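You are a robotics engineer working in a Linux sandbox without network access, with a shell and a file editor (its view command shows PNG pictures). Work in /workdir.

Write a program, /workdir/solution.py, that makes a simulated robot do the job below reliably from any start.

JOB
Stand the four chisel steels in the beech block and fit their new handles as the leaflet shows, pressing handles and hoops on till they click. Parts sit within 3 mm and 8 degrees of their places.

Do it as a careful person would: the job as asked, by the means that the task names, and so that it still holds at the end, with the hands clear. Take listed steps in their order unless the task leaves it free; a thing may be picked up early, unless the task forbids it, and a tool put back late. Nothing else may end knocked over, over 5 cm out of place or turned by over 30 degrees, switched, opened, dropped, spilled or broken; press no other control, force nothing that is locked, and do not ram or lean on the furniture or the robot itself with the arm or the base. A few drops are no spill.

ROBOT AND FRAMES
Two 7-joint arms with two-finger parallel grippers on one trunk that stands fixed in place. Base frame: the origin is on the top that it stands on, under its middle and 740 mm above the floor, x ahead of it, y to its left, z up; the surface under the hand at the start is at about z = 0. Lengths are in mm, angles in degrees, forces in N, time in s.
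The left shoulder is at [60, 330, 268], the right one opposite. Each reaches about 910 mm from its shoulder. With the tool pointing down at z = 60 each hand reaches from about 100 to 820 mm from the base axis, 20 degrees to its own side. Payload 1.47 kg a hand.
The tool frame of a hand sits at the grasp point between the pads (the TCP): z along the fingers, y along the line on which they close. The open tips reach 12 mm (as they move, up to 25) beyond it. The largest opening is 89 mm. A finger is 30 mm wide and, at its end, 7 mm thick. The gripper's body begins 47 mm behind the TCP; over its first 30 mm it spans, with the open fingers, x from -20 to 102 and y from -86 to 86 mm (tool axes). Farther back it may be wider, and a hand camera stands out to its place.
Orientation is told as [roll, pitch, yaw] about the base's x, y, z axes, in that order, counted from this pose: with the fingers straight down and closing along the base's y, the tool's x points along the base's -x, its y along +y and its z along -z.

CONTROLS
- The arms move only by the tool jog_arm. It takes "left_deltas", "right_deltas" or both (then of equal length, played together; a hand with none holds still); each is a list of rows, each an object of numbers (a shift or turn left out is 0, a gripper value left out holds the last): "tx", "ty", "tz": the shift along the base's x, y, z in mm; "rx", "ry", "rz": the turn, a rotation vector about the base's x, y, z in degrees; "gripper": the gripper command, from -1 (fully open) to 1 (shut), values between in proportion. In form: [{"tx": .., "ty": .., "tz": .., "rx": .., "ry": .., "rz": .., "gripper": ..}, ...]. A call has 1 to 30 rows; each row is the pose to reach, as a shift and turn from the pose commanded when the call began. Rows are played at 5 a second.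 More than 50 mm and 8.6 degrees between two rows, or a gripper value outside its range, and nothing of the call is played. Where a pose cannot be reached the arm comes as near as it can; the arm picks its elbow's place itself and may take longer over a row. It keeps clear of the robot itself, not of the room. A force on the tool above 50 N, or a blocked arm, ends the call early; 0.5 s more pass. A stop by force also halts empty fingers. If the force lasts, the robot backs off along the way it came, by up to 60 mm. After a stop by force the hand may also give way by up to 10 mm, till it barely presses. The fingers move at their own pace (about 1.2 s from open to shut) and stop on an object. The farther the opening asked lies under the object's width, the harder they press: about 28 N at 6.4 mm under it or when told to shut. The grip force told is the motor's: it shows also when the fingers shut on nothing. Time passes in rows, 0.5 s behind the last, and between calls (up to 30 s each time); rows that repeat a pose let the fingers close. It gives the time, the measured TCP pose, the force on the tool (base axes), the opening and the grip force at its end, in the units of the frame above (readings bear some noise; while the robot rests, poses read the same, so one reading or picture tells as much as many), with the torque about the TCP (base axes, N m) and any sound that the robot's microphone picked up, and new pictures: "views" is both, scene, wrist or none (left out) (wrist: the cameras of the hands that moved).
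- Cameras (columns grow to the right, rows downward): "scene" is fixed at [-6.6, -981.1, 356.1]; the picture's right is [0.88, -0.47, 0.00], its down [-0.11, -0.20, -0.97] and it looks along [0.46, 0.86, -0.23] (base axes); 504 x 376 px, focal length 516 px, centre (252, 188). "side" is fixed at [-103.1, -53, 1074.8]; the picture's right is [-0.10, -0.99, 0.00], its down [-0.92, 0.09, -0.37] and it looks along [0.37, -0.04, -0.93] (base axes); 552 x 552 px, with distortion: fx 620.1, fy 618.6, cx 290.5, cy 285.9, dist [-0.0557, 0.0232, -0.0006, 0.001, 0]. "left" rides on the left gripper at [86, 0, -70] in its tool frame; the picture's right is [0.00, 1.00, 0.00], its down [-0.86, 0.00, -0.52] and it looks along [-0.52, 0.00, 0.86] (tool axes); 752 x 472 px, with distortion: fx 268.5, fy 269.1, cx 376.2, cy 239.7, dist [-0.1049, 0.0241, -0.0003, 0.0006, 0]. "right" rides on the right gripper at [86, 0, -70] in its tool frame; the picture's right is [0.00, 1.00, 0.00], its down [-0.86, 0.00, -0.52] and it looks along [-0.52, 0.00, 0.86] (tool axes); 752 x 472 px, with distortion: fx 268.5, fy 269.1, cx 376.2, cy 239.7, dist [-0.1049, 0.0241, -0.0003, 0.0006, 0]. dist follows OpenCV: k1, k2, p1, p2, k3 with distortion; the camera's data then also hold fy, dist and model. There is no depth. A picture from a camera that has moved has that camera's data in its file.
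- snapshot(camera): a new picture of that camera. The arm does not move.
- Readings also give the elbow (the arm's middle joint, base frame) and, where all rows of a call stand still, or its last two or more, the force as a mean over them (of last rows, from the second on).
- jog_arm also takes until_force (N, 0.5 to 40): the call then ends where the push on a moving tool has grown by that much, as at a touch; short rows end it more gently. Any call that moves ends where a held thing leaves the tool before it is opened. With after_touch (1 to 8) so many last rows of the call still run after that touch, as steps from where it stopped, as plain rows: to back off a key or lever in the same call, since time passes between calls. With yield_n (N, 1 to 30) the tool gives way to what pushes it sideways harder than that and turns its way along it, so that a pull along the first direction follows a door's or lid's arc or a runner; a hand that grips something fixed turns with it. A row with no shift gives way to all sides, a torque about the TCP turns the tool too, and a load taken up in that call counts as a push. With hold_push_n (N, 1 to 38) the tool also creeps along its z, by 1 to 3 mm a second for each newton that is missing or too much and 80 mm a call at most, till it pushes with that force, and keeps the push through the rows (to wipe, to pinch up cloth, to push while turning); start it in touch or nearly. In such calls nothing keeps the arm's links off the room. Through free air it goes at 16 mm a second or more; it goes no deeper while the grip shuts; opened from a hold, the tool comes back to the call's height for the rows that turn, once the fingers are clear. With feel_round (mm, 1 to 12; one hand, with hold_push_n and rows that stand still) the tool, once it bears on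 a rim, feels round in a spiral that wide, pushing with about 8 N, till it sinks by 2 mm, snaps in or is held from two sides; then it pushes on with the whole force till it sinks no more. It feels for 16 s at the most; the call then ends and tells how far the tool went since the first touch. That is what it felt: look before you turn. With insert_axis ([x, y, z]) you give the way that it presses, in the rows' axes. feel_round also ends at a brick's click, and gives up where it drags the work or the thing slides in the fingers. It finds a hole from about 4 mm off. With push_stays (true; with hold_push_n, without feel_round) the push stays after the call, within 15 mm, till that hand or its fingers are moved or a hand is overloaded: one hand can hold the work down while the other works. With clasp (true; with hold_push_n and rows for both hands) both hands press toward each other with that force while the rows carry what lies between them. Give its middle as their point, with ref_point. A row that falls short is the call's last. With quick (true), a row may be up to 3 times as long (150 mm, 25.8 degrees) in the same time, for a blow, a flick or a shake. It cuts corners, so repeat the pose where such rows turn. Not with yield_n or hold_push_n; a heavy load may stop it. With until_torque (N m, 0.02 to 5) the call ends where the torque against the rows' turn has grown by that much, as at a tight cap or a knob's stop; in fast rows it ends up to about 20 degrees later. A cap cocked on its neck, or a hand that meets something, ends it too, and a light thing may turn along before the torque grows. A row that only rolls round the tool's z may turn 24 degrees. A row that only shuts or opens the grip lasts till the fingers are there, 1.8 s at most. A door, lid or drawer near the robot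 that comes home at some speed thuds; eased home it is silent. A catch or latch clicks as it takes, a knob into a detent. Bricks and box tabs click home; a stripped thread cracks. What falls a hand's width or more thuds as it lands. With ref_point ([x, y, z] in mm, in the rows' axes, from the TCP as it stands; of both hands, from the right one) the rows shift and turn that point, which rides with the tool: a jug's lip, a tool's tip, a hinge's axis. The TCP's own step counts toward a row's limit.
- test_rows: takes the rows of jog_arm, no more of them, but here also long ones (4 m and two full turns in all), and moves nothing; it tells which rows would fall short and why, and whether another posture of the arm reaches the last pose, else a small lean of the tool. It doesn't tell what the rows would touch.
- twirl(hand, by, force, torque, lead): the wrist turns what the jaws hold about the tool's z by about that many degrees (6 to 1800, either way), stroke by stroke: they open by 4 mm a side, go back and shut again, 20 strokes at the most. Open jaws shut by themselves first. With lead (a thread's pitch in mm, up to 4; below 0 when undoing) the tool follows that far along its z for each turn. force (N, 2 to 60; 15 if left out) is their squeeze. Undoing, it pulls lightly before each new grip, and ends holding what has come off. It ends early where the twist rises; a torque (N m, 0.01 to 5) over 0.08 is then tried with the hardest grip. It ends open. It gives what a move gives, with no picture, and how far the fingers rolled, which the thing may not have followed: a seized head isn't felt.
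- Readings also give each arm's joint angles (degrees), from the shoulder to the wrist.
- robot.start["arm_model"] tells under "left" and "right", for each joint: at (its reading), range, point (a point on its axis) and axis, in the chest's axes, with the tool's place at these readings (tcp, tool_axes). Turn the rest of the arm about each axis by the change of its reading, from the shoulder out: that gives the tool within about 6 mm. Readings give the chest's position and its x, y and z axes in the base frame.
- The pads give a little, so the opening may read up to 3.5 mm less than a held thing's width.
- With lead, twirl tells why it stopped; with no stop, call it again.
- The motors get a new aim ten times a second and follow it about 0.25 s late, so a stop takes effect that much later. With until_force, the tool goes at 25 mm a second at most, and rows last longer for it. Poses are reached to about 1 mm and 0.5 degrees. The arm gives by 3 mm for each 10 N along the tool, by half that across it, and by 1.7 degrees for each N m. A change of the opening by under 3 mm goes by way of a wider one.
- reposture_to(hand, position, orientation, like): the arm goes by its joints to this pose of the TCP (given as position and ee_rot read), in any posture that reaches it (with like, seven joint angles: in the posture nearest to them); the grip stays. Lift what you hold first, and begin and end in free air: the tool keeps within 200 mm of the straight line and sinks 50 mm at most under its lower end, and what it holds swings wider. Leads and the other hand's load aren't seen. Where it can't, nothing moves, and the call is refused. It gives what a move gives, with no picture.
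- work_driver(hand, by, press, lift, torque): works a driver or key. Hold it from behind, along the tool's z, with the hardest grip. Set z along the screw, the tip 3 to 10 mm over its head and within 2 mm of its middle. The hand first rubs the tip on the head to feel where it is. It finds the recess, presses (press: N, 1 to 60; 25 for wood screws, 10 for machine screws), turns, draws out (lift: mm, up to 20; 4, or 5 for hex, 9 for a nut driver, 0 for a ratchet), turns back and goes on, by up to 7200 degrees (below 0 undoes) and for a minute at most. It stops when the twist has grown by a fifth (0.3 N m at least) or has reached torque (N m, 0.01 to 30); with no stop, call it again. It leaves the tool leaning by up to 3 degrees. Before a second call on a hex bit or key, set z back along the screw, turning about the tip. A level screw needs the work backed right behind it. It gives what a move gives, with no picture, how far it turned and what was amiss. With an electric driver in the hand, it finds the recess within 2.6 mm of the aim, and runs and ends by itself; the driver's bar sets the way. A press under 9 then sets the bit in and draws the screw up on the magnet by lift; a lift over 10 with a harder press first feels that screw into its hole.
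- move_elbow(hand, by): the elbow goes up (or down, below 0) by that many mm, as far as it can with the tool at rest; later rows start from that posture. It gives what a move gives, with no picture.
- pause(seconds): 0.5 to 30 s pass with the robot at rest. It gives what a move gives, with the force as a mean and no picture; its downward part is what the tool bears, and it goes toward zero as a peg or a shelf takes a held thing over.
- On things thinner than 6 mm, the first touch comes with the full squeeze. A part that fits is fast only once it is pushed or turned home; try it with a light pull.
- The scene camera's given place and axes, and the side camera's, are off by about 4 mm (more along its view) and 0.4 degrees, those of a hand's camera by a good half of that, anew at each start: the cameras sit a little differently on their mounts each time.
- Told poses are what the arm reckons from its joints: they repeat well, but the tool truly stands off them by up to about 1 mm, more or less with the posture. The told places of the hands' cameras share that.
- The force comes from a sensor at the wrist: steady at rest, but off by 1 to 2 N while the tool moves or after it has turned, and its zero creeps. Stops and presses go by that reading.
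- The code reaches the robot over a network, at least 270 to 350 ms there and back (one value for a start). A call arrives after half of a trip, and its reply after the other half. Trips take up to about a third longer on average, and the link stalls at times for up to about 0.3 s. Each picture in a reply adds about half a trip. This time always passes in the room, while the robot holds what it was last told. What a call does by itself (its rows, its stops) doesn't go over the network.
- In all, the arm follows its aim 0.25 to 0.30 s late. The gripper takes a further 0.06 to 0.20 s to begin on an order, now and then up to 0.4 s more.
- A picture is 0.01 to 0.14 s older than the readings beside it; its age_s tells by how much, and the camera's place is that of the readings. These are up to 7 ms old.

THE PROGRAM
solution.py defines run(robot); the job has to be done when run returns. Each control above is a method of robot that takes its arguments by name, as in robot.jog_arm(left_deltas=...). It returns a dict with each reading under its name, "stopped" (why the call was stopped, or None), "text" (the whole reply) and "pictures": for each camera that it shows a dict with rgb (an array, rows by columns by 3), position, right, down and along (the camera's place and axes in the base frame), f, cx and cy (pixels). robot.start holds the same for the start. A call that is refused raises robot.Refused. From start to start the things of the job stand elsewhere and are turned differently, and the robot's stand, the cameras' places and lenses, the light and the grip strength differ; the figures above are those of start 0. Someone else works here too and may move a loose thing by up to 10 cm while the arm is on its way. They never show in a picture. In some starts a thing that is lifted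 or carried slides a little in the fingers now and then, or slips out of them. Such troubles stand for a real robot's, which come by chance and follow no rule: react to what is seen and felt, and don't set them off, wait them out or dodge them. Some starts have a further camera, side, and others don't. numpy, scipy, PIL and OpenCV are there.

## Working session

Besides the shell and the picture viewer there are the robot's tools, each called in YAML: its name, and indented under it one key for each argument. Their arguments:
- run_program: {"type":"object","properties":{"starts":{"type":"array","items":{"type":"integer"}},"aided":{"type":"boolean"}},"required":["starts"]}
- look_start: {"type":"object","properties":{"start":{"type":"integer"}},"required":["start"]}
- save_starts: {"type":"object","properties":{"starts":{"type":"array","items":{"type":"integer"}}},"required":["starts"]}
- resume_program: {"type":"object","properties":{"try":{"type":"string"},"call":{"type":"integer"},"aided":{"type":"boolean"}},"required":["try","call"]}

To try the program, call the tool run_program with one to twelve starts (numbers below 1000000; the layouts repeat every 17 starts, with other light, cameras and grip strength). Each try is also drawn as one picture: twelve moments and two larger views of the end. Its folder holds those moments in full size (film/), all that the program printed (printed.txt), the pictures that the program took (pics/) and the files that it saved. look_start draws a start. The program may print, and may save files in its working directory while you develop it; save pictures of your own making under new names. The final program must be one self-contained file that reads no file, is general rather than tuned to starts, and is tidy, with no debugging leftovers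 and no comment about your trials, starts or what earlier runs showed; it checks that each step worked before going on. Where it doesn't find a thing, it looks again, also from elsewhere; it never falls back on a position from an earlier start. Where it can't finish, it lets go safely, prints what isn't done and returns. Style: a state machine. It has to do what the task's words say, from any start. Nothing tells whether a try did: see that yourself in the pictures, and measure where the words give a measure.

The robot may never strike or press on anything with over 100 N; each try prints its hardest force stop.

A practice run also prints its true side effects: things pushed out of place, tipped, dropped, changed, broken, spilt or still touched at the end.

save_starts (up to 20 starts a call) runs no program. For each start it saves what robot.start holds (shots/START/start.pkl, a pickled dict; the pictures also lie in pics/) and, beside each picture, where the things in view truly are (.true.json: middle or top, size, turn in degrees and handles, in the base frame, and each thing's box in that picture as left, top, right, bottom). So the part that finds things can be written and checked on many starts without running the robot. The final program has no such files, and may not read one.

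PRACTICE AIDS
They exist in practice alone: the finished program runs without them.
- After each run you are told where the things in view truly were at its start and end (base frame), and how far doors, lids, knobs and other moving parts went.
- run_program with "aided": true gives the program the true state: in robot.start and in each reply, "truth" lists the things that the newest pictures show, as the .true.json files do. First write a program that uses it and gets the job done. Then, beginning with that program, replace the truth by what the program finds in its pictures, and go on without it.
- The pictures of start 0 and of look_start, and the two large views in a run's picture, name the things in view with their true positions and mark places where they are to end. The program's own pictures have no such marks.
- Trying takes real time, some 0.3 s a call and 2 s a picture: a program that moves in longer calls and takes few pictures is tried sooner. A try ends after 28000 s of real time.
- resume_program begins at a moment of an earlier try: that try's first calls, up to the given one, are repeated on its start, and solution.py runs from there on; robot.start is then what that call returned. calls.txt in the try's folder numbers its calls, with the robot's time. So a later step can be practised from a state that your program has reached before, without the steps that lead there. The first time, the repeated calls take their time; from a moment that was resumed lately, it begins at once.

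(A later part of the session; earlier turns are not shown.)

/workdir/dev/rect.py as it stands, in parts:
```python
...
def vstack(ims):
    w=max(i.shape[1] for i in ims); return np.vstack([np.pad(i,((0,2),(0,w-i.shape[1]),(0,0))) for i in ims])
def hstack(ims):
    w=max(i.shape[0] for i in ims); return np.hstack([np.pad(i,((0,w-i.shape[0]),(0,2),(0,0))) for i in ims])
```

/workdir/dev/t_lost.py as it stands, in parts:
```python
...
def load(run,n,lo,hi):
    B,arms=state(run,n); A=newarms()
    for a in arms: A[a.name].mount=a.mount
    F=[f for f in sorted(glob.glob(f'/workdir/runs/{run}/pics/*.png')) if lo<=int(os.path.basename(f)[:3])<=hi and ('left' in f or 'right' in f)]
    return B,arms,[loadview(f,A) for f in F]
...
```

View /workdir/runs/040_start203/film.png

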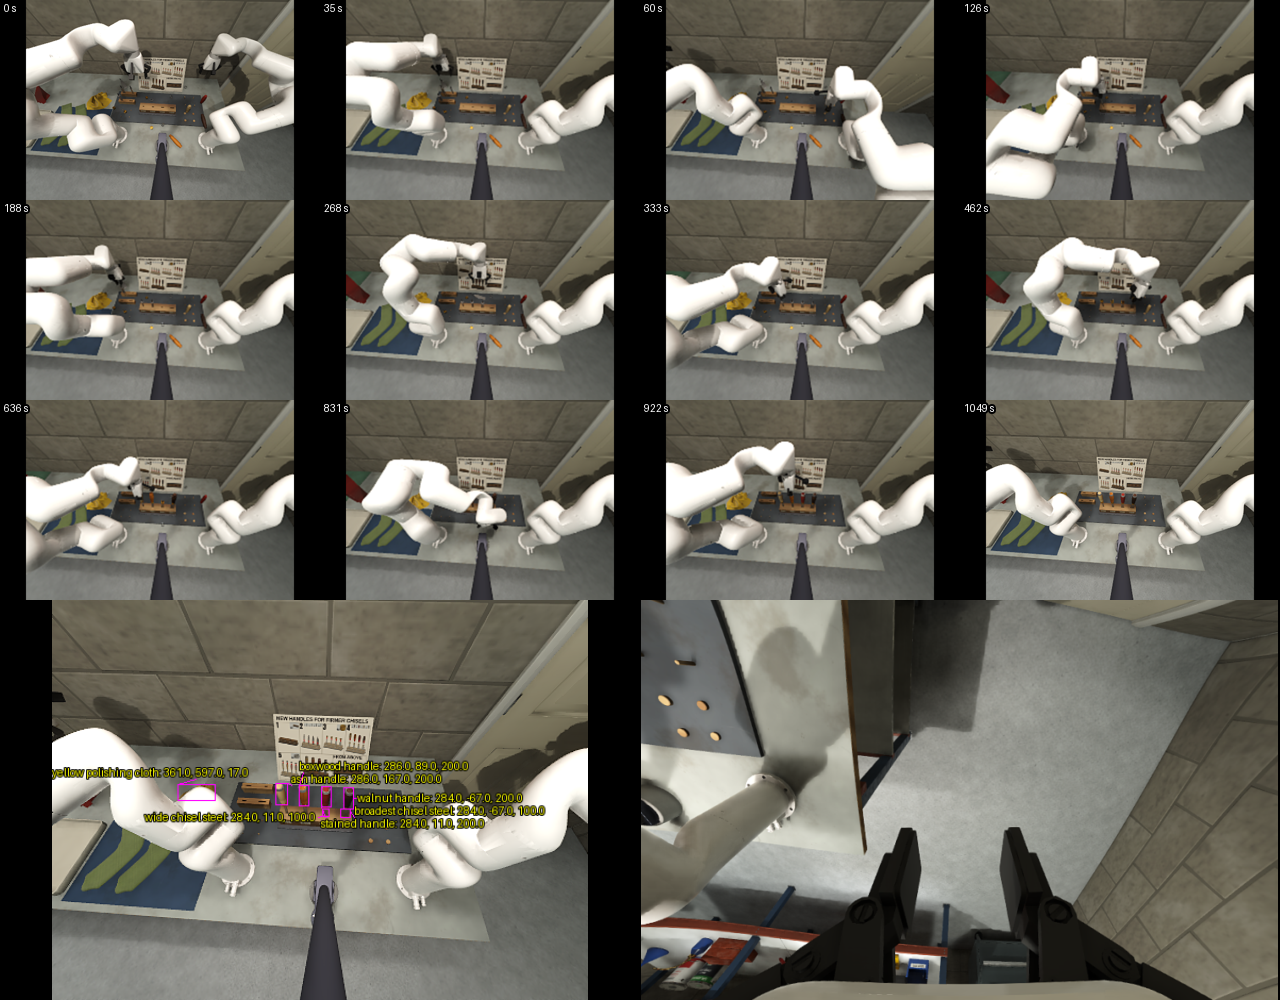

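```bash
cd /workdir; ls runs/040_start203 runs/040_start203/film; ls runs/040_start203/pics | tail -8; sed -n 1,460p src/i_job.py
```

```text
runs/040_start203:
calls.txt
film
film.png
pics
printed.txt
solution.py

runs/040_start203/film:
00_0s.png
01_35s.png
02_60s.png
03_126s.png
04_188s.png
05_268s.png
06_333s.png
07_462s.png
08_636s.png
09_831s.png
10_922s.png
11_1049s.png
512_left.json
512_left.png
514_left.json
514_left.png
516_left.json
516_left.png
518_left.json
518_left.png


# ---------------------------------------------------------------- the job

# x, y, yaw and pitch of the left hand for a look over the bench; the right one's are their mirror images.
SURVEY = [(400, 130, 0, 0), (240, 240, 0, 15), (360, 480, 75, 0), (200, 480, 120, 15),
          (240, 160, 105, 0), (480, 120, 180, 0), (480, 320, 180, 0)]
BENCH_AREA = np.array([[0, 576], [-576, 576]])
OPEN, HOVER, LIFT, OVERSHOOT, SWUNG = 89, 22, 48, 10, 12
BESIDE_HOOP, HOOP_OPENING, LEANING, PLUMB, EXAMINATIONS = 268, 52, 4.5, 2.3, 10
RETRIES = 2
CONVINCED = 0.05  # by how much one way round must fit a part's pictures better than the other

# Shifts across and along the row, and rolls, that are tried in turn while a part misses its seat.
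AIM_OFFSETS = [(0, 0, 0), (0, 0, 0), (0, 1, 0), (0, -1, 0), (0, 0, 10), (0, 0, -10), (1.5, 0, 0), (-1.5, 0, 0)]


def strayed(before, after, kind):
    """How far either end of a part is from where it was; a ring's axis counts as if it were longer."""
    ends = (kind.height / 2 + np.array([[-1], [1]]) * max(kind.height / 2, 20)) * UP
    return length(placed(before, ends) - placed(after, ends)).max()


class Job:
    """The state machine.  Each state is a method that gives the next one; a Setback leads to recover."""

    def __init__(self, robot):
        self.mover, self.bench = Mover(robot), Bench()
        self.planner = Planner(self.bench, self.mover.arms)
        self.arm, self.views = self.mover.arms[0], []
        self.part = self.size = self.move = self.held = self.lost_at = self.setback = None
        self.surveys = self.vain_surveys = self.misses = self.setbacks = self.clicks = 0
        self.in_doubt, self.patience = True, 50
        self.opening, self.plumb = OPEN, set()
        self.examined, self.last_side, self.past = [0] * 4, [0] * 4, [0.9] * 4

    def run(self):
        state = self.choose
        while state:
            try:
                state = state()
            except Setback as setback:
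                print(f"{state.__name__}: {setback}")
                self.setback, self.patience = setback, self.patience - 1
                state = self.recover if self.patience > -10 else None
        undone = [f"{kind.name} in slot {size + 1}" for size, stack in enumerate(self.bench.stacks)
                  for kind in build(size)[len(stack):]]
        undone = undone or [f"chisel {size + 1} was not seen to stand plumb" for size in {0, 1, 2, 3} - self.plumb]
        print("Not done: " + ", ".join(undone) if undone else "All four chisels are fitted.")

    def choose(self):
        """Count what sits on its seat as fitted, and pick the next part of the leaflet's current step."""
        bench = self.bench
        if bench.block is None:
            return self.survey if self.surveys < 4 else self.finish
        for size in range(4):
            part = bench.occupant(size)
            if part and self.is_seated(part, size):
                bench.fasten(part, size)
                self.clicks = self.mover.clicks
        step = min(map(len, bench.stacks))
        if self.patience <= 0:
            return self.finish
        if step == 4:
            self.size = min((size for size in range(4) if size not in self.plumb and self.examined[size] < EXAMINATIONS),
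                            key=self.examined.__getitem__, default=None)
            return self.finish if self.size is None else self.examine
        tasks = [(part, size) for size in range(4) for part in bench.loose() if len(bench.stacks[size]) == step
                 and part.kind is bench.wanted(size) and part.size in (None, size)]
        if self.in_doubt or bench.missing() and self.vain_surveys < (1 if tasks else 4):
            return self.survey
        if not tasks:
            return self.finish
        occupants = [bench.occupant(size) for size in range(4)]
        self.part, self.size = min(tasks, key=lambda task: (
            occupants[task[1]] not in (None, task[0]), task[0].failures, task[0] is not occupants[task[1]],
            task[0] is not self.part, task[0].upright == (task[0].kind is HANDLE)))
        return self.locate

    def is_seated(self, part, size):
        """Whether a part stands on a chisel's seat and, if it is one that clicks, has just clicked."""
        if part.kind is not self.bench.wanted(size) or part.kind.clicks and not self.has_clicked():
            return False
        offset = origin(part.pose) - origin(self.bench.seat(size))
        return part.upright and abs(offset[2]) < 3 and length(offset) < 9

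    def has_clicked(self):
        return self.mover.clicks > self.clicks

    # ---- finding things

    def survey(self):
        """Look over the whole bench, each time from somewhat different places."""
        bench, self.views = self.bench, []
        first, relief = bench.block is None, bench.hazards()
        dx, dy, _ = rotated(turn(z=137 * self.surveys), np.array([45.0, 0, 0])) * (self.surveys > 0)
        self.surveys += 1
        for self.arm, (x, y, yaw, pitch) in itertools.product(self.mover.arms, SURVEY):
            side = self.arm.side
            goal = (shift(x + dx, side * (y + dy), 230) @ turn(z=side * (yaw + abs(dx))) @ turn(y=pitch)
                    @ POINTING_DOWN)
            goal = clear_above(goal[None], relief)
            if np.isfinite(reach_cost(self.arm, goal, relief))[0]:
                with contextlib.suppress(OutOfReach):
                    self.views.append(self.mover.travel(self.arm, goal[0], relief, OPEN, look=True))
        if (first or not bench.is_in_place(self.views)) and not bench.find_block(self.views):
            raise Setback("the block was not found")
        bench.review(self.views, BENCH_AREA, aloft=not first)
        bench.find_cloths(self.views)
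        if first:
            bench.calibrate(self.views, [part for part in bench.parts if part.upright and part.score > SURE
                                         and not part.kind.is_steel], 4)
        self.vain_surveys += bool(bench.missing()) and not first
        self.in_doubt, self.lost_at, self.views = False, None, []
        return self.choose

    def look(self, points, face=None):
        """Take a picture of some points from another side than so far; of a face that looks some way, a close one."""
        self.arm = self.planner.nearest_arm(points.mean(0))
        for _ in range(3):
            goal = self.planner.viewpoint(points, self.arm, self.views, face)
            with contextlib.suppress(OutOfReach):
                return self.views.append(self.mover.travel(self.arm, goal, self.bench.hazards(), OPEN, look=True))
        raise OutOfReach("no viewpoint is within reach")

    def lose(self, part, place):
        """Forget where a part is; gives the state that looks for it, nearby or else all over the bench."""
        print(f"a {part.kind.name} is not where it was")
        if part in self.bench.parts:
            self.bench.parts.remove(part)
            self.bench.vanished.append(part)
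        is_first = self.lost_at is None
        self.lost_at, self.vain_surveys = place, 0
        self.patience -= 1
        return self.search_nearby if is_first else self.survey

    def search_nearby(self):
        """Look round the place where a part went missing."""
        centre, self.views = np.clip(self.lost_at[:2], *(BENCH_AREA + [[100, 0], [0, 0]]).T), []
        for offset in rotated(turn(z=[20, 110, 200, 290]), np.array([70.0, 0, 0])):
            spot = np.clip(centre + offset[:2], *(BENCH_AREA + [[130, 0], [0, 0]]).T)
            self.look(np.c_[spot + grid(*[(-30, 0, 30)] * 2), np.full(9, 25)])
        if not self.bench.is_in_place(self.views):
            raise Setback("the block or the board has moved")
        self.bench.review(self.views, centre[:, None] + (-120, 120), aloft=True)
        return self.choose

    def locate(self):
        """Look at the part, and at any neighbour that doesn't show where it should."""
        part, bench, self.views = self.part, self.bench, []
        self.look(part.points)
        if not bench.confirm(part, self.views):
            self.look(part.points)
            if not bench.confirm(part, self.views):
                return self.lose(part, part.middle)
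        for other in bench.loose():
            if other is not part and length(other.middle - part.middle) < 160 and not bench.shows(other, self.views):
                self.look(other.points)
                if not bench.confirm(other, self.views[-1:]):
                    return self.lose(other, other.middle)
        return self.inspect if part.kind.is_ring or not part.upright else self.approach

    def inspect(self):
        """Look closely at how the part lies, and which way round it is."""
        part, bench = self.part, self.bench
        for face in part.open_ends() if part.kind.is_ring else [None]:
            self.look(part.points, face)
        if not bench.confirm(part, self.views):
            return self.lose(part, part.middle)
        if part.kind.is_steel:
            bench.fit(part, self.views, bench.relief([part]), part.pose @ turn(z=(-50, -25, 25, 50)))
            return self.approach
        bench.orient(part, self.views)
        return self.inspect if part.conviction < CONVINCED and len(self.views) < 5 else self.approach

    # ---- taking a part

    def approach(self):
        """Plan the move, bring the open fingers over the part, and look once more."""
        self.move = move = self.planner.next_move(self.part, self.size, self.arm)
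        if not move:
            raise Setback(f"no way found to take a {self.part.kind.name}")
        part, before, self.arm, self.opening = move.part, move.part.pose, move.arm, move.opening
        tips = placed(move.pick, hand_points(round(move.opening))[0])[:, 2].min()
        self.mover.grip(self.arm, move.opening)
        view = self.mover.travel(self.arm, raised(move.pick, part.points[:, 2].max() + 14 - tips),
                                 self.bench.hazards(), look=True)
        if not (self.bench.confirm if part.upright else self.bench.shows)(part, [view]):
            self.rise()
            return self.lose(part, part.middle)
        if strayed(before, part.pose, part.kind) > 3:
            self.patience -= 1
            self.rise()
            return self.approach if self.patience > 0 else self.choose
        pick = shift(*(origin(part.pose) - origin(before)) * (1, 1, 0)) @ move.pick
        self.move = move._replace(pick=pick)
        self.mover.rehearse(self.arm, np.concatenate([between(self.arm.tool, pick, 12),
                                                      between(pick, raised(pick, LIFT), 12)]))
        return self.take

    def take(self):
        """Go down round the part, shut the fingers and lift it; for a grasp close to the ground, feel for that."""
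        move, arm = self.move, self.arm
        room = -self.bench.fixed.overlap(placed(move.pick, hand_points(round(move.width))[0]), 0)
        growth = max(0, fingertip(move.width) - fingertip(move.opening))
        beyond = (room + growth + 2.5) * (room < TIP_CLEARANCE - 0.1)
        self.mover.slide(arm, raised(move.pick, origin(arm.tool)[2] - origin(move.pick)[2]))
        if self.mover.press(arm, raised(move.pick, -beyond), 4) < beyond + 3:
            if beyond:
                self.mover.slide(arm, raised(arm.tool, growth + FELT_CLEARANCE))
            self.mover.grip(arm, 0)
        if not self.is_holding():
            arm.shunned.append(move.pick)
            raise Setback(f"the fingers did not get hold of the {move.part.kind.name}")
        self.bench.parts.remove(move.part)
        self.hold(inverse(move.grasp))
        self.misses, self.setbacks, self.clicks, self.lost_at = 0, 0, self.mover.clicks, None
        self.mover.lift(arm, LIFT, 12)
        return self.carry

    def is_holding(self):
        return -min(4, self.move.width / 2) < self.arm.width - self.move.width < 2.5

    def hold(self, pose):
        """Note how the part sits in the tool's frame; None when the hand is empty."""
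        self.held = pose
        self.arm.load = np.zeros((0, 3)) if pose is None else placed(pose, self.move.part.kind.points)

    def rise(self):
        """Draw the hand straight up, clear of everything."""
        self.mover.lift(self.arm, clear_above(self.arm.tool[None], self.bench.hazards())[0, 2, 3] - self.arm.tool[2, 3], 15)

    # ---- placing it

    def carry(self):
        """Bring the part over its goal, a lying steel so high that it may swing down, and look at it there."""
        move, kind = self.move, self.move.part.kind
        height = kind.height if kind.is_steel and lean(move.goal) > 45 else kind.entry + HOVER
        over = raised(move.goal, height) @ move.grasp
        self.views = [self.mover.travel(self.arm, over, self.bench.relief(), look=True)]
        self.mover.rehearse(self.arm, between(over, move.goal @ move.grasp))
        return self.align if move.fits else self.set_down

    def choose_goal(self, may_fit=True):
        """Choose anew where and how the part in the hand is to go."""
        planner = Planner(self.bench, self.mover.arms, self.move)
        self.move = planner.another_goal(self.size, may_fit and self.move.part is self.part)
        return self.carry

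    def measure_held(self, view):
        """See how the part sits between the pads; gives by how much it has swung, or None if it doesn't show."""
        kind, gripped = self.move.part.kind, inverse(self.move.grasp)
        if not self.is_holding():
            raise Setback(f"the {kind.name} has left the fingers")
        axis = gripped[:3, 2]
        along = (fingertip(self.move.width) - 8) * axis[2] - origin(gripped) @ axis
        pivot = (view.tool @ shift(*origin(gripped) + np.clip(along, 0, kind.height) * axis)
                 @ turn(y=np.degrees(np.arctan2(axis[0], axis[2]))))
        pose, score = find_held(kind, view, view.tool @ gripped, pivot)
        if score < LIKELY - 0.05:
            return None
        self.hold(inverse(view.tool) @ pose)
        view.mask(placed(pose, kind.points[::3]))
        if strayed(self.held, gripped, kind) > 4:
            self.move = self.move._replace(grasp=inverse(self.held))
        return lean(inverse(gripped) @ self.held)

    def over_seat(self, height):
        """The tool's pose with the held part in line with its seat, at some height over it."""
        across, along, roll = AIM_OFFSETS[self.misses % len(AIM_OFFSETS)]
        seat = self.bench.seat(self.size) @ shift(across, along, height) @ turn(z=roll)
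        if self.part.kind.is_steel:
            return seat @ turn(z=180 * (self.move.goal[:3, 0] @ seat[:3, 0] < 0)) @ inverse(self.held)
        return aligned(self.arm.tool @ self.held, seat) @ inverse(self.held)

    def align(self):
        """Measure the part and its seat in one picture, and line them up."""
        kind = self.part.kind
        sight = self.bench.sight_slot if kind.is_steel else self.bench.sight_chisel
        for _ in range(3):
            swing = self.measure_held(self.views[-1])
            if swing is None or swing > SWUNG:
                raise Setback(f"the {kind.name} doesn't sit in the fingers as it should")
            if not sight(self.views[-1], self.size):
                raise Setback(f"slot {self.size + 1} doesn't show as it should")
            over = self.over_seat(kind.entry + HOVER)
            if strayed(over @ self.held, self.arm.tool @ self.held, kind) < 4:
                break
            self.views = [self.mover.slide(self.arm, over, look=True)]
        return self.insert

    def insert(self):
        """Lower the part onto its seat; press a handle or a hoop until it clicks."""
        kind, arm = self.part.kind, self.arm
        self.mover.slide(arm, self.over_seat(kind.entry + 8), step=8)
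        goal = self.over_seat(-OVERSHOOT)
        for force in (3, 8, 14):
            left = self.mover.press(arm, goal, force) - OVERSHOOT
            if not self.is_holding():
                raise Setback(f"the {kind.name} has left the fingers")
            if self.has_clicked() if kind.clicks else 1 - OVERSHOOT < left < 5:
                return self.release
            if left > kind.entry - 3:
                break
        print(f"the {kind.name} stopped {left:.0f} mm short of its seat")
        self.misses += 1
        if kind.clicks and left < 3:
            self.part.doubt(self.size)
            raise Setback(f"the {kind.name} won't click")
        if self.misses == len(AIM_OFFSETS):
            self.setbacks += RETRIES
            raise Setback(f"the {kind.name} won't go on")
        self.mover.slide(arm, self.over_seat(kind.entry + HOVER), step=5)
        if not kind.is_steel:
            arm.shunned.append(arm.tool)
        return self.choose_goal

    def set_down(self):
        """Lower the part onto a free spot."""
        swing = self.measure_held(self.views[-1])
        move, arm, kind = self.move, self.arm, self.move.part.kind
        if swing and swing > SWUNG:
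            if kind.is_steel and lean(move.goal) > 45:
                return self.lay_over
            raise Setback(f"the {kind.name} has swung in the fingers")
        goal = aligned(arm.tool @ self.held, move.goal) @ inverse(self.held)
        goal = raised(goal, max(-2, self.bench.fixed.overlap(placed(goal, hand_points(round(move.width))[0]), 0) + 0.5))
        if swing is not None:
            self.mover.slide(arm, raised(goal, kind.entry), step=12)
        self.mover.press(arm, goal, 3)
        return self.release

    def lay_over(self):
        """Stand a steel that has swung down on its cutting edge, and lower its tang so that it swings back."""
        arm, goal, hanging = self.arm, self.move.goal, self.arm.tool @ self.held
        pinch = placed(inverse(self.held), (fingertip(self.move.width) - 8) * UP[None]) * UP
        standing = shift(*origin(goal) - origin(hanging)) @ hanging
        steels = between(standing, aligned(standing, goal), angle=4)
        tools = shift(*(placed(steels, pinch) - placed(hanging, pinch))[:, 0].T) @ arm.tool
        self.mover.slide(arm, raised(tools[0], 25), step=12)
        self.mover.jog(arm, np.concatenate([tools, tools[-1:]]), until_force=6, views="none")
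        return self.release

    def let_go(self):
        """Lower the part where it is until it touches something."""
        self.move = self.move._replace(goal=self.arm.tool @ self.held, fits=False)
        for _ in range(6):
            if self.mover.press(self.arm, raised(self.arm.tool, -60), 3) > 3:
                break
        return self.release

    def release(self):
        """Open the fingers and draw them back; a part that hasn't clicked is then looked at."""
        move, part, bench = self.move, self.move.part, self.bench
        part.pose = aligned(self.arm.tool @ self.held, bench.seat(self.size) if move.fits else move.goal)
        self.hold(None)
        bench.parts.append(part)
        part.parkings += not move.fits
        self.patience -= not move.fits
        self.mover.grip(self.arm, move.opening)
        if move.fits and not part.kind.clicks:
            return self.check
        self.rise()
        return self.choose

    def check(self):
        """Make sure, with the hand drawn back, that a steel or a ferrule has stayed on its seat."""
        part, bench = self.part, self.bench
        view = self.mover.slide(self.arm, clear_above(self.arm.tool[None], bench.relief())[0], look=True, step=15)
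        pivot, hidden = bench.slot(self.size), bench.relief(bench.stacks[self.size] + [part]).hides
        starts = [nudged(pivot, [0, 0, 0, 0, along, 0]) @ part.pose for along in (0, -2, 2)]
        part.pose, score = best_fit(part.kind.shape, starts, [view], pivot, [1, 1, 1.5, 1, 1, 2], hidden, 4)
        return self.choose if score > LIKELY and self.is_seated(part, self.size) else self.lose(part, part.middle)

    # ---- standing the chisels plumb

    def examine(self):
        """Look down on a finished chisel, with the fingers across the row, and see whether it stands plumb."""
        bench, size, self.opening = self.bench, self.size, HOOP_OPENING
        self.examined[size] += 1
        self.arm, tool = self.planner.across_row(size, BESIDE_HOOP + 32, self.arm)
        view = self.mover.travel(self.arm, tool, bench.relief(), self.opening, look=True)
        if not (bench.sight_slot(view, size) and bench.sight_chisel(view, size)):
            self.arm.shunned.append(tool)
            raise Setback(f"chisel {size + 1} doesn't show as it should")
        if abs(bench.tipping(size)) < PLUMB:
            self.plumb.add(size)
        return self.choose if size in self.plumb or self.examined[size] >= EXAMINATIONS else self.nudge

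    def nudge(self):
        """Lean a chisel over with one finger, and ease it back just past upright with the other.

        Its foot then lies at the wall of the slot that it leans on, which is where it leans least.
        It is eased farther if it has fallen back before, and less far if it went too far.
        """
        arm, size, slot = self.arm, self.size, self.bench.slot(self.size)
        side, over, beside = np.sign(self.bench.tipping(size)), arm.tool, raised(arm.tool, -32)
        self.past[size] += 0.6 * side * self.last_side[size]
        self.last_side[size] = side
        self.plumb.clear()
        if self.mover.press(arm, beside, 4) > 3:
            raise Setback(f"the fingers did not get round hoop {size + 1}")
        gap, off_centre = arm.width / 2 - HOOP.radius, (inverse(slot) @ beside)[0, 3]
        for way in (side * (gap + LEANING), -side * (gap + self.past[size])):
            self.mover.slide(arm, shift(*(way - off_centre) * slot[:3, 0]) @ beside, step=0.9)
        self.mover.follow(arm, np.array([beside, raised(beside, 16), over]))
        return self.examine

    # ---- when something goes wrong

    def recover(self):
        """Get the hand clear, and go on from what is then known."""
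        move, arm, is_reach = self.move, self.arm, isinstance(self.setback, OutOfReach)
        if self.held is not None and self.is_holding():
            return self.try_again
        dropped, place = self.held is not None, origin(arm.tool)
        self.hold(None)
        if arm.width < self.opening - 2:
            self.mover.grip(arm, self.opening)
        self.rise()
        if dropped:
            return self.lose(move.part, place)
        if self.part:
            self.part.failures += 1
        if is_reach:
            return self.choose
        self.in_doubt |= self.lost_at is not None or not self.part
        self.lost_at = place
        return self.choose if self.in_doubt else self.search_nearby

    def try_again(self):
        """Try the part in the hand again, from other sides; then put it down and look over the bench."""
        move, arm = self.move, self.arm
        self.setbacks += 1
        if move.fits and move.part.kind.clicks and self.has_clicked():
            return self.release
        if self.setbacks > RETRIES + 3:
            return self.let_go
        if not move.part.kind.is_steel:
            arm.shunned.append(move.goal @ move.grasp)
        self.mover.lift(arm, move.part.kind.entry, 5)
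        if self.setbacks > RETRIES:
            self.in_doubt = True
            move.part.failures += 1
        return self.choose_goal(may_fit=self.setbacks <= RETRIES)

    def finish(self):
        """Leave the hands clear."""
        for self.arm in self.mover.arms:
            self.mover.park(self.arm, self.bench.hazards())


def run(robot):
    Job(robot).run()
```

```bash
cd /workdir; python - <<'E'
import glob, json, cv2, numpy as np
fs = sorted(glob.glob('runs/040_start203/pics/*_left.png')+glob.glob('runs/040_start203/pics/*_right.png'))
tiles=[]
P=np.array([286,89,148.])
for f in fs[-60:]:
    j=json.load(open(f[:-4]+'.json'))
    d=P-np.array(j['position']); 
    x,y,z=d@j['right'],d@j['down'],d@j['along']
    if z<50: continue
    u,v=j['cx']+j['f']*x/z, j['cy']+j['f']*y/z
    # oblique views only
    if abs(d[2])/np.linalg.norm(d)>0.85: continue
    if 60<u<690 and 50<v<420:
        im=cv2.imread(f); t=im[int(v)-50:int(v)+50,int(u)-60:int(u)+60]
        t=cv2.resize(t,None,fx=2.5,fy=2.5,interpolation=cv2.INTER_CUBIC)
        cv2.putText(t,f.split('/')[-1][:-4],(2,14),0,0.5,(0,255,255),1)
        tiles.append(t)
print(len(tiles))
tiles=tiles[-8:]
while len(tiles)%4: tiles.append(0*tiles[0])
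cv2.imwrite('/tmp/m.png',np.vstack([np.hstack(tiles[i:i+4]) for i in range(0,len(tiles),4)]))
E
```

```text
21
```

View /tmp/m.png

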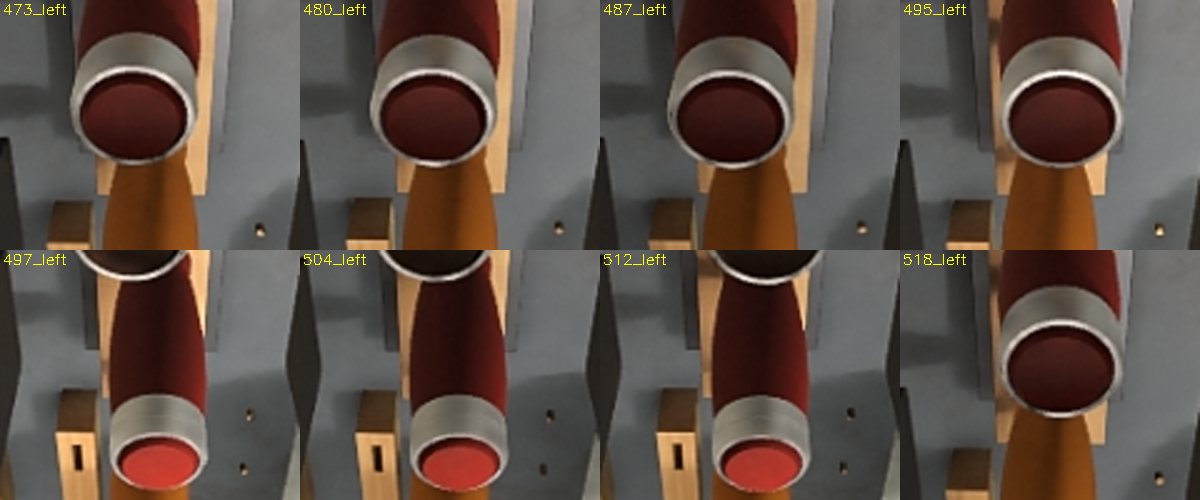

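```bash
cd /workdir; python - <<'E'
import glob, json, cv2, numpy as np
fs = sorted(glob.glob('runs/040_start203/pics/*_left.png')+glob.glob('runs/040_start203/pics/*_right.png'))
tiles=[]
P=np.array([286,89,148.])
for f in fs:
    if int(f.split('/')[-1][:3])<330: continue
    j=json.load(open(f[:-4]+'.json'))
    d=P-np.array(j['position']); 
    x,y,z=d@j['right'],d@j['down'],d@j['along']
    if z<50: continue
    r2=(x/z)**2+(y/z)**2; k=1-0.1049*r2+0.0241*r2*r2
    u,v=j['cx']+j['f']*x/z*k, j['cy']+j['f']*y/z*k
    if abs(d[0])/np.linalg.norm(d)<0.3: continue
    if 60<u<690 and 50<v<420:
        im=cv2.imread(f); t=im[int(v)-50:int(v)+50,int(u)-60:int(u)+60]
        t=cv2.resize(t,None,fx=2.5,fy=2.5,interpolation=cv2.INTER_CUBIC)
        cv2.putText(t,f.split('/')[-1][:-4],(2,14),0,0.5,(0,255,255),1)
        tiles.append(t)
print(len(tiles))
tiles=tiles[-7:]
im=cv2.imread('runs/040_start203/film/11_1049s.png'); print(im.shape)
h,w=im.shape[:2]
tiles.append(cv2.resize(im[int(.40*h):int(.60*h),int(.40*w):int(.58*w)],(300,250),interpolation=cv2.INTER_CUBIC))
while len(tiles)%4: tiles.append(0*tiles[0])
cv2.imwrite('/tmp/m.png',np.vstack([np.hstack(tiles[i:i+4]) for i in range(0,len(tiles),4)]))
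E
```

```text
5
(400, 640, 3)
```

View /tmp/m.png

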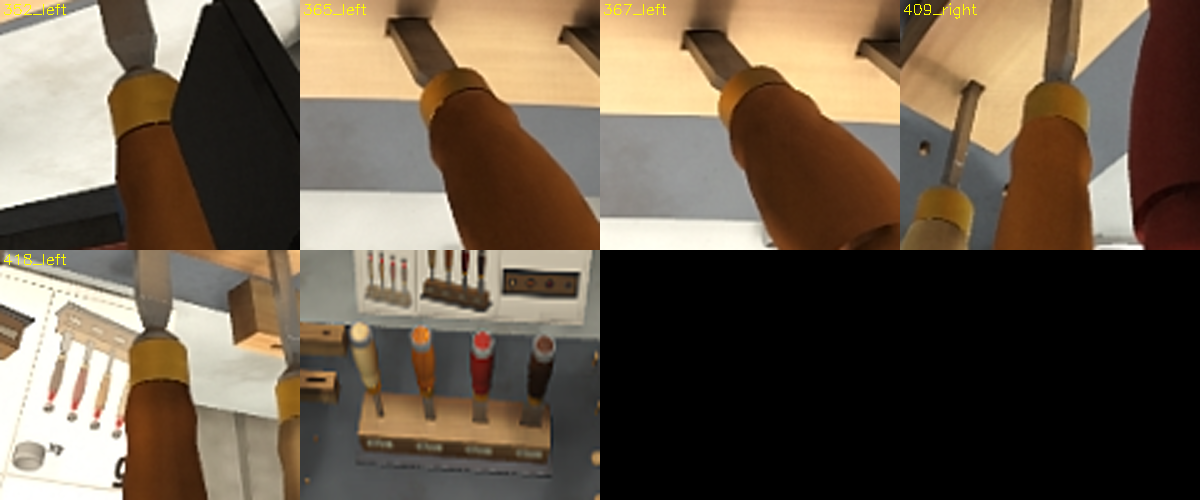

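```bash
cd /workdir; sed -n 420,840p main.py
```

```text
            ((-18, 18), (half, half + 33), (tip - 70, tip - 52)),
            ((-19, 19), (half, max(half + 42, 56)), (-77, min(tip - 62, -42)))]


def sample(image, spots):
    """Bilinear lookup at any array of pixel positions."""
    flat = np.ascontiguousarray(spots, np.float32).reshape(-1, 2)
    padded = np.zeros((len(flat) // 256 + 1, 256, 2), np.float32)
    padded.reshape(-1, 2)[:len(flat)] = flat
    values = cv2.remap(image, padded, None, cv2.INTER_LINEAR)
    return values.reshape((-1,) + image.shape[2:])[:len(flat)].reshape(spots.shape[:-1] + image.shape[2:])


def doubled(normals):
    """Directions as unit vectors at twice their angle, so that opposite ones agree."""
    across, down = normals[..., 0], normals[..., 1]
    return np.stack([across ** 2 - down ** 2, 2 * across * down], -1)


def balanced(normals, weights):
    """Weights that keep an outline's commonest direction from outvoting the others."""
    directions, total = doubled(normals), weights.sum(-1, keepdims=True) + 1e-9
    common = (weights[..., None] * directions).sum(-2) / total
    weights = weights * (1 - 0.9 * (directions * common[..., None, :]).sum(-1))
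    return weights * total / (weights.sum(-1, keepdims=True) + 1e-9)


class View:
    """A wrist picture, with the camera's pose and a mask of what the gripper leaves free."""

    def __init__(self, picture, arm):
        self.rgb, self.arm, self.tool = np.asarray(picture["rgb"], np.uint8), arm, arm.tool
        left, _, right = np.linalg.svd(np.array([picture[key] for key in ("right", "down", "along")]).T)
        self.told = shift(*picture["position"])
        self.told[:3, :3] = left @ right
        self.focal = np.array([picture["f"], picture.get("fy", picture["f"])])
        self.centre = np.array([picture["cx"], picture["cy"]])
        self.distortion = np.array(picture.get("dist", np.zeros(5)))
        self.width = arm.width
        self.mask_gripper()
        self.unexplained = np.ones(self.free.shape, np.uint8)

    @property
    def camera(self):
        return self.told @ self.arm.mount

    @property
    def eye(self):
        return origin(self.camera)

    def project(self, points):
        camera = self.camera
        x, y, depth = camera[:3, :3].T @ points.reshape(-1, 3).T - (origin(camera) @ camera[:3, :3])[:, None]
        depth = np.maximum(depth, np.sqrt(x * x + y * y) / 2.3 + 1e-6)
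        x, y = x / depth, y / depth
        k1, k2, p1, p2, k3 = self.distortion
        r2 = x * x + y * y
        scale = 1 + r2 * (k1 + r2 * (k2 + r2 * k3))
        bent = (x * scale + 2 * p1 * x * y + p2 * (r2 + 2 * x * x),
                y * scale + 2 * p2 * x * y + p1 * (r2 + 2 * y * y))
        pixels = np.array(bent) * self.focal[:, None] + self.centre[:, None]
        return pixels.T.reshape(points.shape[:-1] + (2,))

    def scale(self, point):
        """Pixels to the millimetre at a point."""
        return self.focal[0] / max(length(point - self.eye), 80)

    def sees(self, points):
        return sample(self.free, self.project(points)) > 200

    def mask_gripper(self):
        self.free = np.zeros(self.rgb.shape[:2], np.uint8)
        self.free[3:-3, 3:-3] = 255
        boxes = finger_boxes(self.width) + [((-38, 40), (0, 55), (-62, -50))]
        for spans, side in itertools.product(boxes, (1, -1)):
            self.mask(placed(self.tool, grid(*spans) * (1, side, 1)))

    def mask(self, points):
        """Leave out what lies behind a convex thing."""
        outline = cv2.convexHull(np.round(self.project(points)).astype(np.int32))
        cv2.fillConvexPoly(self.free, outline, 0)
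        cv2.polylines(self.free, [outline], True, 0, 4)

    def edge_field(self, blur):
        """Edge direction (as a doubled angle) times edge strength (0 to 1), spread by some pixels."""
        image = cv2.GaussianBlur(cv2.transform(LOG_LEVELS[self.rgb], VIVID), (0, 0), 0.8)
        du = cv2.Scharr(image, cv2.CV_32F, 1, 0, scale=1 / 32)
        dv = cv2.Scharr(image, cv2.CV_32F, 0, 1, scale=1 / 32)
        tensor = np.dstack([(du * du - dv * dv).mean(2), 2 * (du * dv).mean(2)])
        tensor /= (du * du + dv * dv).mean(2)[..., None] + (0.5 * PLAIN_EDGE) ** 2
        return cv2.GaussianBlur(tensor * ((self.free > 0) & (self.unexplained > 0))[..., None], (0, 0), blur)

    def explain(self, shape, pose, hidden):
        """Keep the edges of a known thing from counting toward any other."""
        points, pixels, normals, weights = (item[0] for item in self.outline(shape, pose[None]))
        half = normals[:, ::-1] * (1, -1) * weights[:, None] / 2
        strokes = np.stack([pixels - half, pixels + half], 1)[(weights > 0) & ~hidden(points, self.eye)]
        cv2.polylines(self.unexplained, list(np.round(strokes).astype(np.int32)), False, 0, 3)

    def outline(self, shape, poses):
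        """Edge points of a shape at several poses: places, pixels, pixel normals, pixel lengths."""
        points, along = shape.edges(placed(inverse(poses), self.eye[None])[:, 0])
        shown = length(along).any(0)
        points, along = placed(poses, points[:, shown]), rotated(poses, along[:, shown])
        pixels = self.project(points)
        along = (self.project(points + 0.1 * along) - pixels) * 10
        weights = length(along)
        normals = along[..., ::-1] * (1, -1) / np.maximum(weights, 1e-9)[..., None]
        return points, pixels, normals, weights * (sample(self.free, pixels) > 200)

    def find_edges(self, pixels, normals, reach):
        """Mean offset along each normal to the edges within reach, and how plain they are."""
        offsets = np.arange(-reach - 2, reach + 2.1, 0.5)
        across = np.array([-1.5, 0, 1.5])[:, None, None, None] * (normals[:, None, ::-1] * (1, -1))
        spots = pixels[:, None] + offsets[:, None] * normals[:, None] + across
        levels = sample(self.rgb, spots).astype(np.float32)
        mean = levels.mean(0)
        slope = (mean[:, 3:] + mean[:, 2:-1] - mean[:, 1:-2] - mean[:, :-3]) / 2
        skew = (levels[2] - levels[0])[:, 1:-2] / 6 + (levels[2] - levels[0])[:, 2:-1] / 6
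        contrast = length(slope @ VIVID) / length(mean[:, 1:-2] + 25)
        plain = contrast ** 2 / (contrast ** 2 + (0.6 * PLAIN_EDGE) ** 2)
        plain *= (length(slope) ** 2 / (length(slope) ** 2 + length(skew) ** 2 + 1e-6)) ** 4
        light = mean ** 2
        steepness = length(light[:, 3:] + light[:, 2:-1] - light[:, 1:-2] - light[:, :-3])
        before, here, after = steepness[:, :-2], steepness[:, 1:-1], steepness[:, 2:]
        peak = (here >= before) & (here > after)
        offsets = offsets[2:-3] + 0.25 + 0.25 * (before - after) / np.minimum(before + after - 2 * here, -1e-6)
        offsets, plain = np.where(peak, offsets, 0), peak * plain[:, 1:-1]
        merit = plain * np.exp(-2 * (offsets / reach) ** 2) + 1e-9
        share = merit / merit.sum(1, keepdims=True)
        return (share * offsets).sum(1), (share * plain).sum(1)

    def measure(self, shape, pose, reach, hidden=None):
        """Compare a shape with the picture.

        Gives the edge points, how their offsets answer to a shift, the offsets, how far these
        can be trusted, how plain the edges are, and the pixel length that each point stands for.
        """
        points, pixels, normals, weights = (item[0] for item in self.outline(shape, pose[None]))
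        keep = weights > 0.2
        if hidden and keep.any():
            keep[keep] = ~hidden(points[keep], self.eye)
        if not keep.any():
            return [np.zeros((0, 3))] * 2 + [np.zeros(0)] * 4
        points, pixels, normals, weights = points[keep], pixels[keep], normals[keep], weights[keep]
        moved = self.project(points[:, None] + 0.1 * np.eye(3)) - pixels[:, None]
        answer = 10 * (moved * normals[:, None]).sum(-1)
        offsets, plain = self.find_edges(pixels, normals, reach)
        unexplained = sample(self.unexplained, pixels + offsets[:, None] * normals)
        plain, weights = plain * unexplained, balanced(normals, weights) * (0.4 + 0.6 * unexplained)
        trust = plain * np.minimum(weights / 4, 2) / (1 + (offsets / (0.4 * reach)) ** 2) ** 2
        return points, answer, offsets, trust, plain, weights


def motion_rows(frame, points, answer):
    """How edge offsets answer to a shift (mm) and a turn (degrees) given in a frame."""
    axes = frame[:3, :3]
    return np.c_[answer @ axes, np.radians(np.cross(points - origin(frame), answer)) @ axes]


def nudged(frame, motion):
    return frame @ shift(*motion[:3]) @ turn(*motion[3:]) @ inverse(frame)


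def refine(shape, pose, views, frame, spread, hidden=None, reach=6.0):
    """Fit a shape to the pictures' edges; gives its pose and a score from 0 to 1.

    spread: how far it may shift along and turn about the axes of frame (standard deviations).
    reach: how far from its outline edges are looked for at first.
    """
    motion, stiffness, fitted = np.zeros(7), np.diag(np.r_[spread, EDGE_BIAS] ** -2.0), pose
    middle = placed(pose, shape.centre)[0]
    for reach in np.geomspace(reach, 1, 12):
        found = [view.measure(shape, fitted, max(2, round(reach * view.scale(middle))), hidden) for view in views]
        points, answer, offsets, trust, plain, weights = (np.concatenate(item) for item in zip(*found))
        outward = np.sign(((points - points.sum(0) / max(len(points), 1)) * answer).sum(1))
        rows = np.c_[motion_rows(frame @ shift(*motion[:3]), points, answer), outward]
        weighted = rows.T * trust
        motion += np.linalg.solve(weighted @ rows + stiffness, weighted @ offsets - stiffness @ motion)
        fitted, motion[6] = nudged(frame, motion[:6]) @ pose, 0
    return fitted, (weights * plain * np.exp(-(offsets / 1.3) ** 2)).sum() / (weights.sum() + 30)


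def best_fit(shape, starts, views, frame, spread, hidden=None, reach=6.0):
    """The best of the fits that begin at several poses."""
    return max((refine(shape, start, views, frame, spread, hidden, reach) for start in starts), key=lambda fit: fit[1])


def match(view, field, shape, poses, offsets, axes=np.eye(3)[:2]):
    """How well a shape fits a picture's edge field at some poses, each moved by offsets along two axes."""
    points, pixels, normals, weights = view.outline(shape, poses)
    slopes = [view.project(points + axis) - pixels for axis in axes]
    terms = np.stack([pixels] + slopes, 1).reshape(len(poses), 3, -1).astype(np.float32)
    wanted = doubled(normals) * balanced(normals, weights)[..., None]
    wanted = np.float32(wanted / (weights.sum(1)[:, None, None] + 20)).reshape(len(poses), -1, 1)
    if not terms.size:
        return np.zeros((len(poses), len(offsets)))
    moves = np.float32(np.c_[np.ones(len(offsets)), offsets])
    return np.array([cv2.remap(field, (moves @ term).reshape(len(offsets), -1, 2), None, cv2.INTER_NEAREST)
                     .reshape(len(offsets), -1) @ direction for term, direction in zip(terms, wanted)])[..., 0]


def oddness(slips):
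    """How uncommon it is that a part has shifted and turned so much between the pads."""
    amounts = np.concatenate([origin(slips), rotation_vector(slips)], -1)
    return np.log1p((amounts / [1.2, 9, 1.5, 9, 2.5, 12]) ** 2 / 2).sum(-1)


def find_held(kind, view, expected, pivot):
    """The likeliest pose of a part that may have slid, swung or rolled between the pads, and its score.

    pivot: a frame between the pads, with z along the part as expected and y along the line on which they close.
    """
    swings, rolls = (range(-45, 46), range(-4, 5)) if kind.is_steel else (range(-25, 26), [0])
    steps = grid(range(-4, 3), swings, rolls)
    slips = shift(z=3 * steps[:, 0]) @ turn(y=2 * steps[:, 1]) @ turn(z=8 * steps[:, 2])
    poses = pivot @ slips @ inverse(pivot) @ expected
    offsets, axes, field = grid(range(-4, 5), (-1, 0, 1)), pivot[:3, [0, 2]].T, view.edge_field(1.5)
    scores = np.vstack([match(view, field, kind.shape, some, offsets, axes) for some in np.array_split(poses, 16)])
    scores -= 0.02 * (oddness(slips)[:, None] + oddness(shift(offsets[:, 0], 0, offsets[:, 1])))
    chosen = []
    for index in np.argsort(-scores.max(1)):
        if len(chosen) < 8 and (np.abs(steps[chosen] - steps[index]).max(1) > 1).all():
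            chosen.append(index)
    starts = [expected, *shift(*(offsets[scores[chosen].argmax(1)] @ axes).T) @ poses[chosen]]
    spread = [1.2, 0.8, 0.6, 1, 1.5, 4 if kind.is_steel else 0.1]
    return max((refine(kind.shape, start, [view], pivot, spread, reach=3) for start in starts),
               key=lambda fit: fit[1] - 0.04 * oddness(inverse(pivot) @ fit[0] @ inverse(expected) @ pivot))


def calibrate(views, shapes, poses, hidden, reach):
    """Fit level things and the cameras' seats to many pictures at once; gives the things' poses."""
    arms = list(dict.fromkeys(view.arm for view in views))
    spread = np.r_[np.tile([30, 30, 0.3, 0.03, 0.03, 5], len(shapes)), np.tile([3, 3, 3, 0.4, 0.4, 0.4], len(arms))]
    motion = np.concatenate([np.zeros(6 * len(shapes))]
                            + [np.r_[origin(arm.mount), rotation_vector(arm.mount)] for arm in arms])
    stiffness, fitted = np.diag(spread ** -2.0), list(poses)
    for reach in np.repeat(np.arange(reach, 1, -1), 2):
        normal, pull = stiffness.copy(), -stiffness @ motion
        for view, (index, shape) in itertools.product(views, enumerate(shapes)):
            points, answer, offsets, trust, _, _ = view.measure(shape, fitted[index], reach, hidden)
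            rows = np.zeros((len(points), len(shapes) + len(arms), 6))
            rows[:, index] = motion_rows(fitted[index], points, answer)
            rows[:, len(shapes) + arms.index(view.arm)] = -motion_rows(view.camera, points, answer)
            rows = rows.reshape(len(points), len(spread))
            weighted = rows.T * trust
            normal += weighted @ rows
            pull += weighted @ offsets
        motion += np.linalg.solve(normal, pull)
        changes = [shift(*step[:3]) @ turn(*step[3:]) for step in motion.reshape(-1, 6)]
        fitted = [pose @ change for pose, change in zip(poses, changes)]
        for arm, change in zip(arms, changes[len(shapes):]):
            arm.mount = change
    for view in views:
        view.mask_gripper()
    return fitted

# ---------------------------------------------------------------- arms

class Setback(Exception):
    """A step did not go as planned."""


class OutOfReach(Setback):
    """An arm can't go where it was meant to."""


# Balls round the hand (centre in the tool's frame, radius), with the room that the robot keeps from itself.
HAND_BALLS = np.array([(0, 0, -247, 62), (0, 0, -185, 76), (0, 0, -125, 64), (0, 0, -85, 61), (75, 0, -80, 36),
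                       (0, 35, -55, 37), (0, -35, -55, 37), (0, 20, -5, 30), (0, -20, -5, 30)], float)


def distance_to_rod(points, foot, head):
    share = np.clip((points - foot) @ (head - foot) / length(head - foot) ** 2, 0, 1)
    return length(points - foot - share[..., None] * (head - foot))


def ball(radius):
    """Points on the lower half of a sphere."""
    rings = [rotated(turn(z=spaced(0, 360, 45)[:-1]) @ turn(y=polar), UP) for polar in (90, 135)]
    return radius * np.vstack(rings + [-UP])


@functools.cache
def hand_points(width):
    """Points (tool frame) on the pads, on the knuckles and on the body of the hand."""
    boxes = finger_boxes(width)
    pads = np.vstack([box_points(*spans, 5) for spans in boxes[:2]])
    knuckles = np.vstack([box_points(*spans, 11) for spans in boxes[2:]])
    body = np.vstack([box_points((-21, 38), (-58, 58), (-77, -47), 15),
                      box_points((-38, 40), (-55, 55), (-150, -77), 16),
                      box_points((-55, -38), (-17, 17), (-122, -82), 14),
                      box_points((38, 104), (-24, 24), (-105, -55), 14),
                      box_points((38, 80), (-15, 15), (-150, -105), 16)])
    return np.vstack([pads, pads * (1, -1, 1)]), np.vstack([knuckles, knuckles * (1, -1, 1)]), body


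class Arm:
    """One arm: its latest readings, its kinematics and how its camera truly sits."""

    def __init__(self, name, start):
        self.name, self.side = name, 1 if name == "left" else -1
        model = start["arm_model"][name]
        chest = shift(*start["chest position"])
        chest[:3, :3] = np.transpose(start["chest axes"])
        self.pivots = placed(chest, np.array(model["point"]))
        self.axes = rotated(chest, np.array(model["axis"]))
        self.axes /= length(self.axes)[:, None]
        self.twists = np.zeros((7, 4, 4))
        self.twists[:, :3, :3] = np.cross(np.eye(3), self.axes[:, None])
        self.twists[:, :3, 3] = np.cross(self.pivots, self.axes)
        self.modelled_at = np.array(model["at"])
        self.limits = np.array(model["range"]).T + [[3], [-3]]
        self.limits[0, 3:6], self.limits[1, 4] = (42, -100, 10), 100  # keeps the elbow and the wrist from flipping
        self.shoulder = self.pivots[0]
        self.mount = np.eye(4)
        self.load = np.zeros((0, 3))
        self.shunned = []
        self.read(start)
        self.modelled_tool = self.tool
        self.column = (self.shoulder * (1, 1, 0), self.shoulder, 60)
        self.obstacles = [self.column]
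        self.parked = self.tools_at(np.array([[62.0 * self.side, 500, 400, 0, 0, 110 * self.side]]))[0]
        self.parked_joints = self.postures(self.parked[None])[0][0]

    def parked_rods(self):
        """Its column and its upper arm when it is parked, each as foot, head and radius."""
        _, (pivots,), (axes,) = self.forward(self.parked_joints[None])
        return [self.column] + [(self.shoulder + aside * axes[1], pivots[2], 62) for aside in (-72, 72)]

    def read(self, reply):
        self.tool = shift(*reply[self.name + "_position"])
        self.tool[:3, :3] = Rotation.from_euler("xyz", reply[self.name + "_ee_rot"], degrees=True).as_matrix()
        self.tool = self.tool @ POINTING_DOWN
        self.joints = np.array(reply[self.name + "_joint angles"])
        self.width = reply[self.name + "_gripper_width"]

    @property
    def is_twisted(self):
        """Whether the wrist has flipped over into a posture that the planner doesn't reckon with."""
        return self.joints[5] < 0 or abs(self.joints[4]) > 125

    def forward(self, joints):
        """Tool poses, joint pivots and joint axes for rows of joint angles."""
        angles = np.radians(joints - self.modelled_at)[..., None, None]
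        links = np.eye(4) + np.sin(angles) * self.twists + (1 - np.cos(angles)) * (self.twists @ self.twists)
        for k in range(1, 7):
            links[:, k] = links[:, k - 1] @ links[:, k]
        pivots = placed(links, self.pivots[:, None])[:, :, 0]
        return links[:, 6] @ self.modelled_tool, pivots, rotated(links, self.axes[:, None])[:, :, 0]

    def polar(self, tools, last_joint=0.0):
        """Bearing and distance from the shoulder, height, lean (2) and spin of tool poses."""
        offset = origin(tools) - self.shoulder
        bearing = heading(offset)
        local = turn(z=-bearing) @ tools @ POINTING_DOWN
        swing = np.cross(UP, local[..., :3, 2])
        swing *= (lean(local) / np.maximum(length(swing), 1e-9))[..., None]
        spin = heading((turn(-swing[..., 0], -swing[..., 1]) @ local)[..., :3, 0])
        natural = self.side * (last_joint + 180)
        return np.stack([bearing, length(offset[..., :2]), origin(tools)[..., 2],
                         swing[..., 0], swing[..., 1], natural + wrapped(spin - natural)], -1)

    def tools_at(self, polar):
        bearing, distance, height, swing_x, swing_y, spin = polar.T
        return (shift(*self.shoulder[:2]) @ turn(z=bearing) @ shift(distance, 0, height)
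                @ turn(swing_x, swing_y) @ turn(z=spin) @ POINTING_DOWN)

    def postures(self, tools, last_joint=0.0):
        """Joint angles for tool poses, and their strain: 0 when easy, infinite when out of reach."""
        polar = self.polar(tools, last_joint)
        joints = np.tile([0.0, -20, 0, 120, 0, 70, 0], (len(tools), 1))
        joints[:, 0], joints[:, 6] = -self.side * polar[:, 0], self.side * polar[:, 5] - 180
        mobility = np.array([1, 1, 0.3, 1, 1, 1, 1])
        free = np.ones(joints.shape)
        for _ in range(22):
            reached, pivots, axes = self.forward(joints)
            error = np.c_[(origin(tools) - origin(reached)) / 300,
                          np.radians(rotation_vector(tools @ inverse(reached)))]
            jacobian = np.concatenate([np.cross(axes, origin(reached)[:, None] - pivots) / 300, axes], 2)
            weighted = jacobian * (mobility * free)[..., None]
            pull = np.linalg.solve(np.swapaxes(jacobian, 1, 2) @ weighted + 2e-3 * np.eye(6), error[..., None])
            step = np.degrees(weighted @ pull)[..., 0]
            wanted = joints + step / np.maximum(1, np.abs(step).max(1, keepdims=True) / 25)
            joints = np.clip(wanted, *self.limits)
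            free = np.where(wanted == joints, 1, 0.01)
        margin = np.minimum(joints - self.limits[0], self.limits[1] - joints)
        strain = (np.maximum(0, 1 - margin / 22) ** 2).sum(1) * 3 + (joints[:, 2] / 70) ** 2
        room = self.room(tools, pivots[:, 5], axes[:, 5])
        strain += 9 * np.maximum(0, 1 - room / 28) ** 2
        return joints, np.where((length(error) < 0.01) & (room > 0), strain, np.inf)

    def room(self, tools, wrists, wrist_axes):
        """How far the hand and the wrist keep from the arm's own column and from the other, parked arm."""
        centres = np.concatenate([placed(tools, HAND_BALLS[:, :3]),
                                  wrists[:, None] + wrist_axes[:, None] * [[-30], [30]]], 1)
        radii = np.r_[HAND_BALLS[:, 3], 58, 58]
        return np.min([distance_to_rod(centres, foot, head) - radii - radius
                       for foot, head, radius in self.obstacles], axis=(0, 2))

    def reluctance(self, tools):
        """A cost for tool poses that are like some which have led to trouble."""
        cost = np.zeros(len(tools))
        for pose in self.shunned:
            near = length((origin(tools) - origin(pose))[:, :2]) < 45
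            cost += 14 * near * np.maximum(0, 1 - length(rotation_vector(tools @ inverse(pose))) / 50)
        return cost

    def link_points(self, joints):
        """Points under the forearm and the wrist."""
        tools, pivots, axes = self.forward(joints)
        elbow, wrist, back = pivots[:, 3], pivots[:, 5], -tools[:, :3, 2]
        centres = [elbow + t * (wrist - elbow) for t in (0.25, 0.45, 0.65, 0.85)]
        centres += [wrist + 30 * axes[:, 5], wrist - 30 * axes[:, 5]]
        centres += [origin(tools) + distance * back for distance in (185, 247)]
        return (np.stack(centres, 1)[:, :, None] + ball(52)).reshape(len(joints), -1, 3)



# ---------------------------------------------------------------- the bench
```

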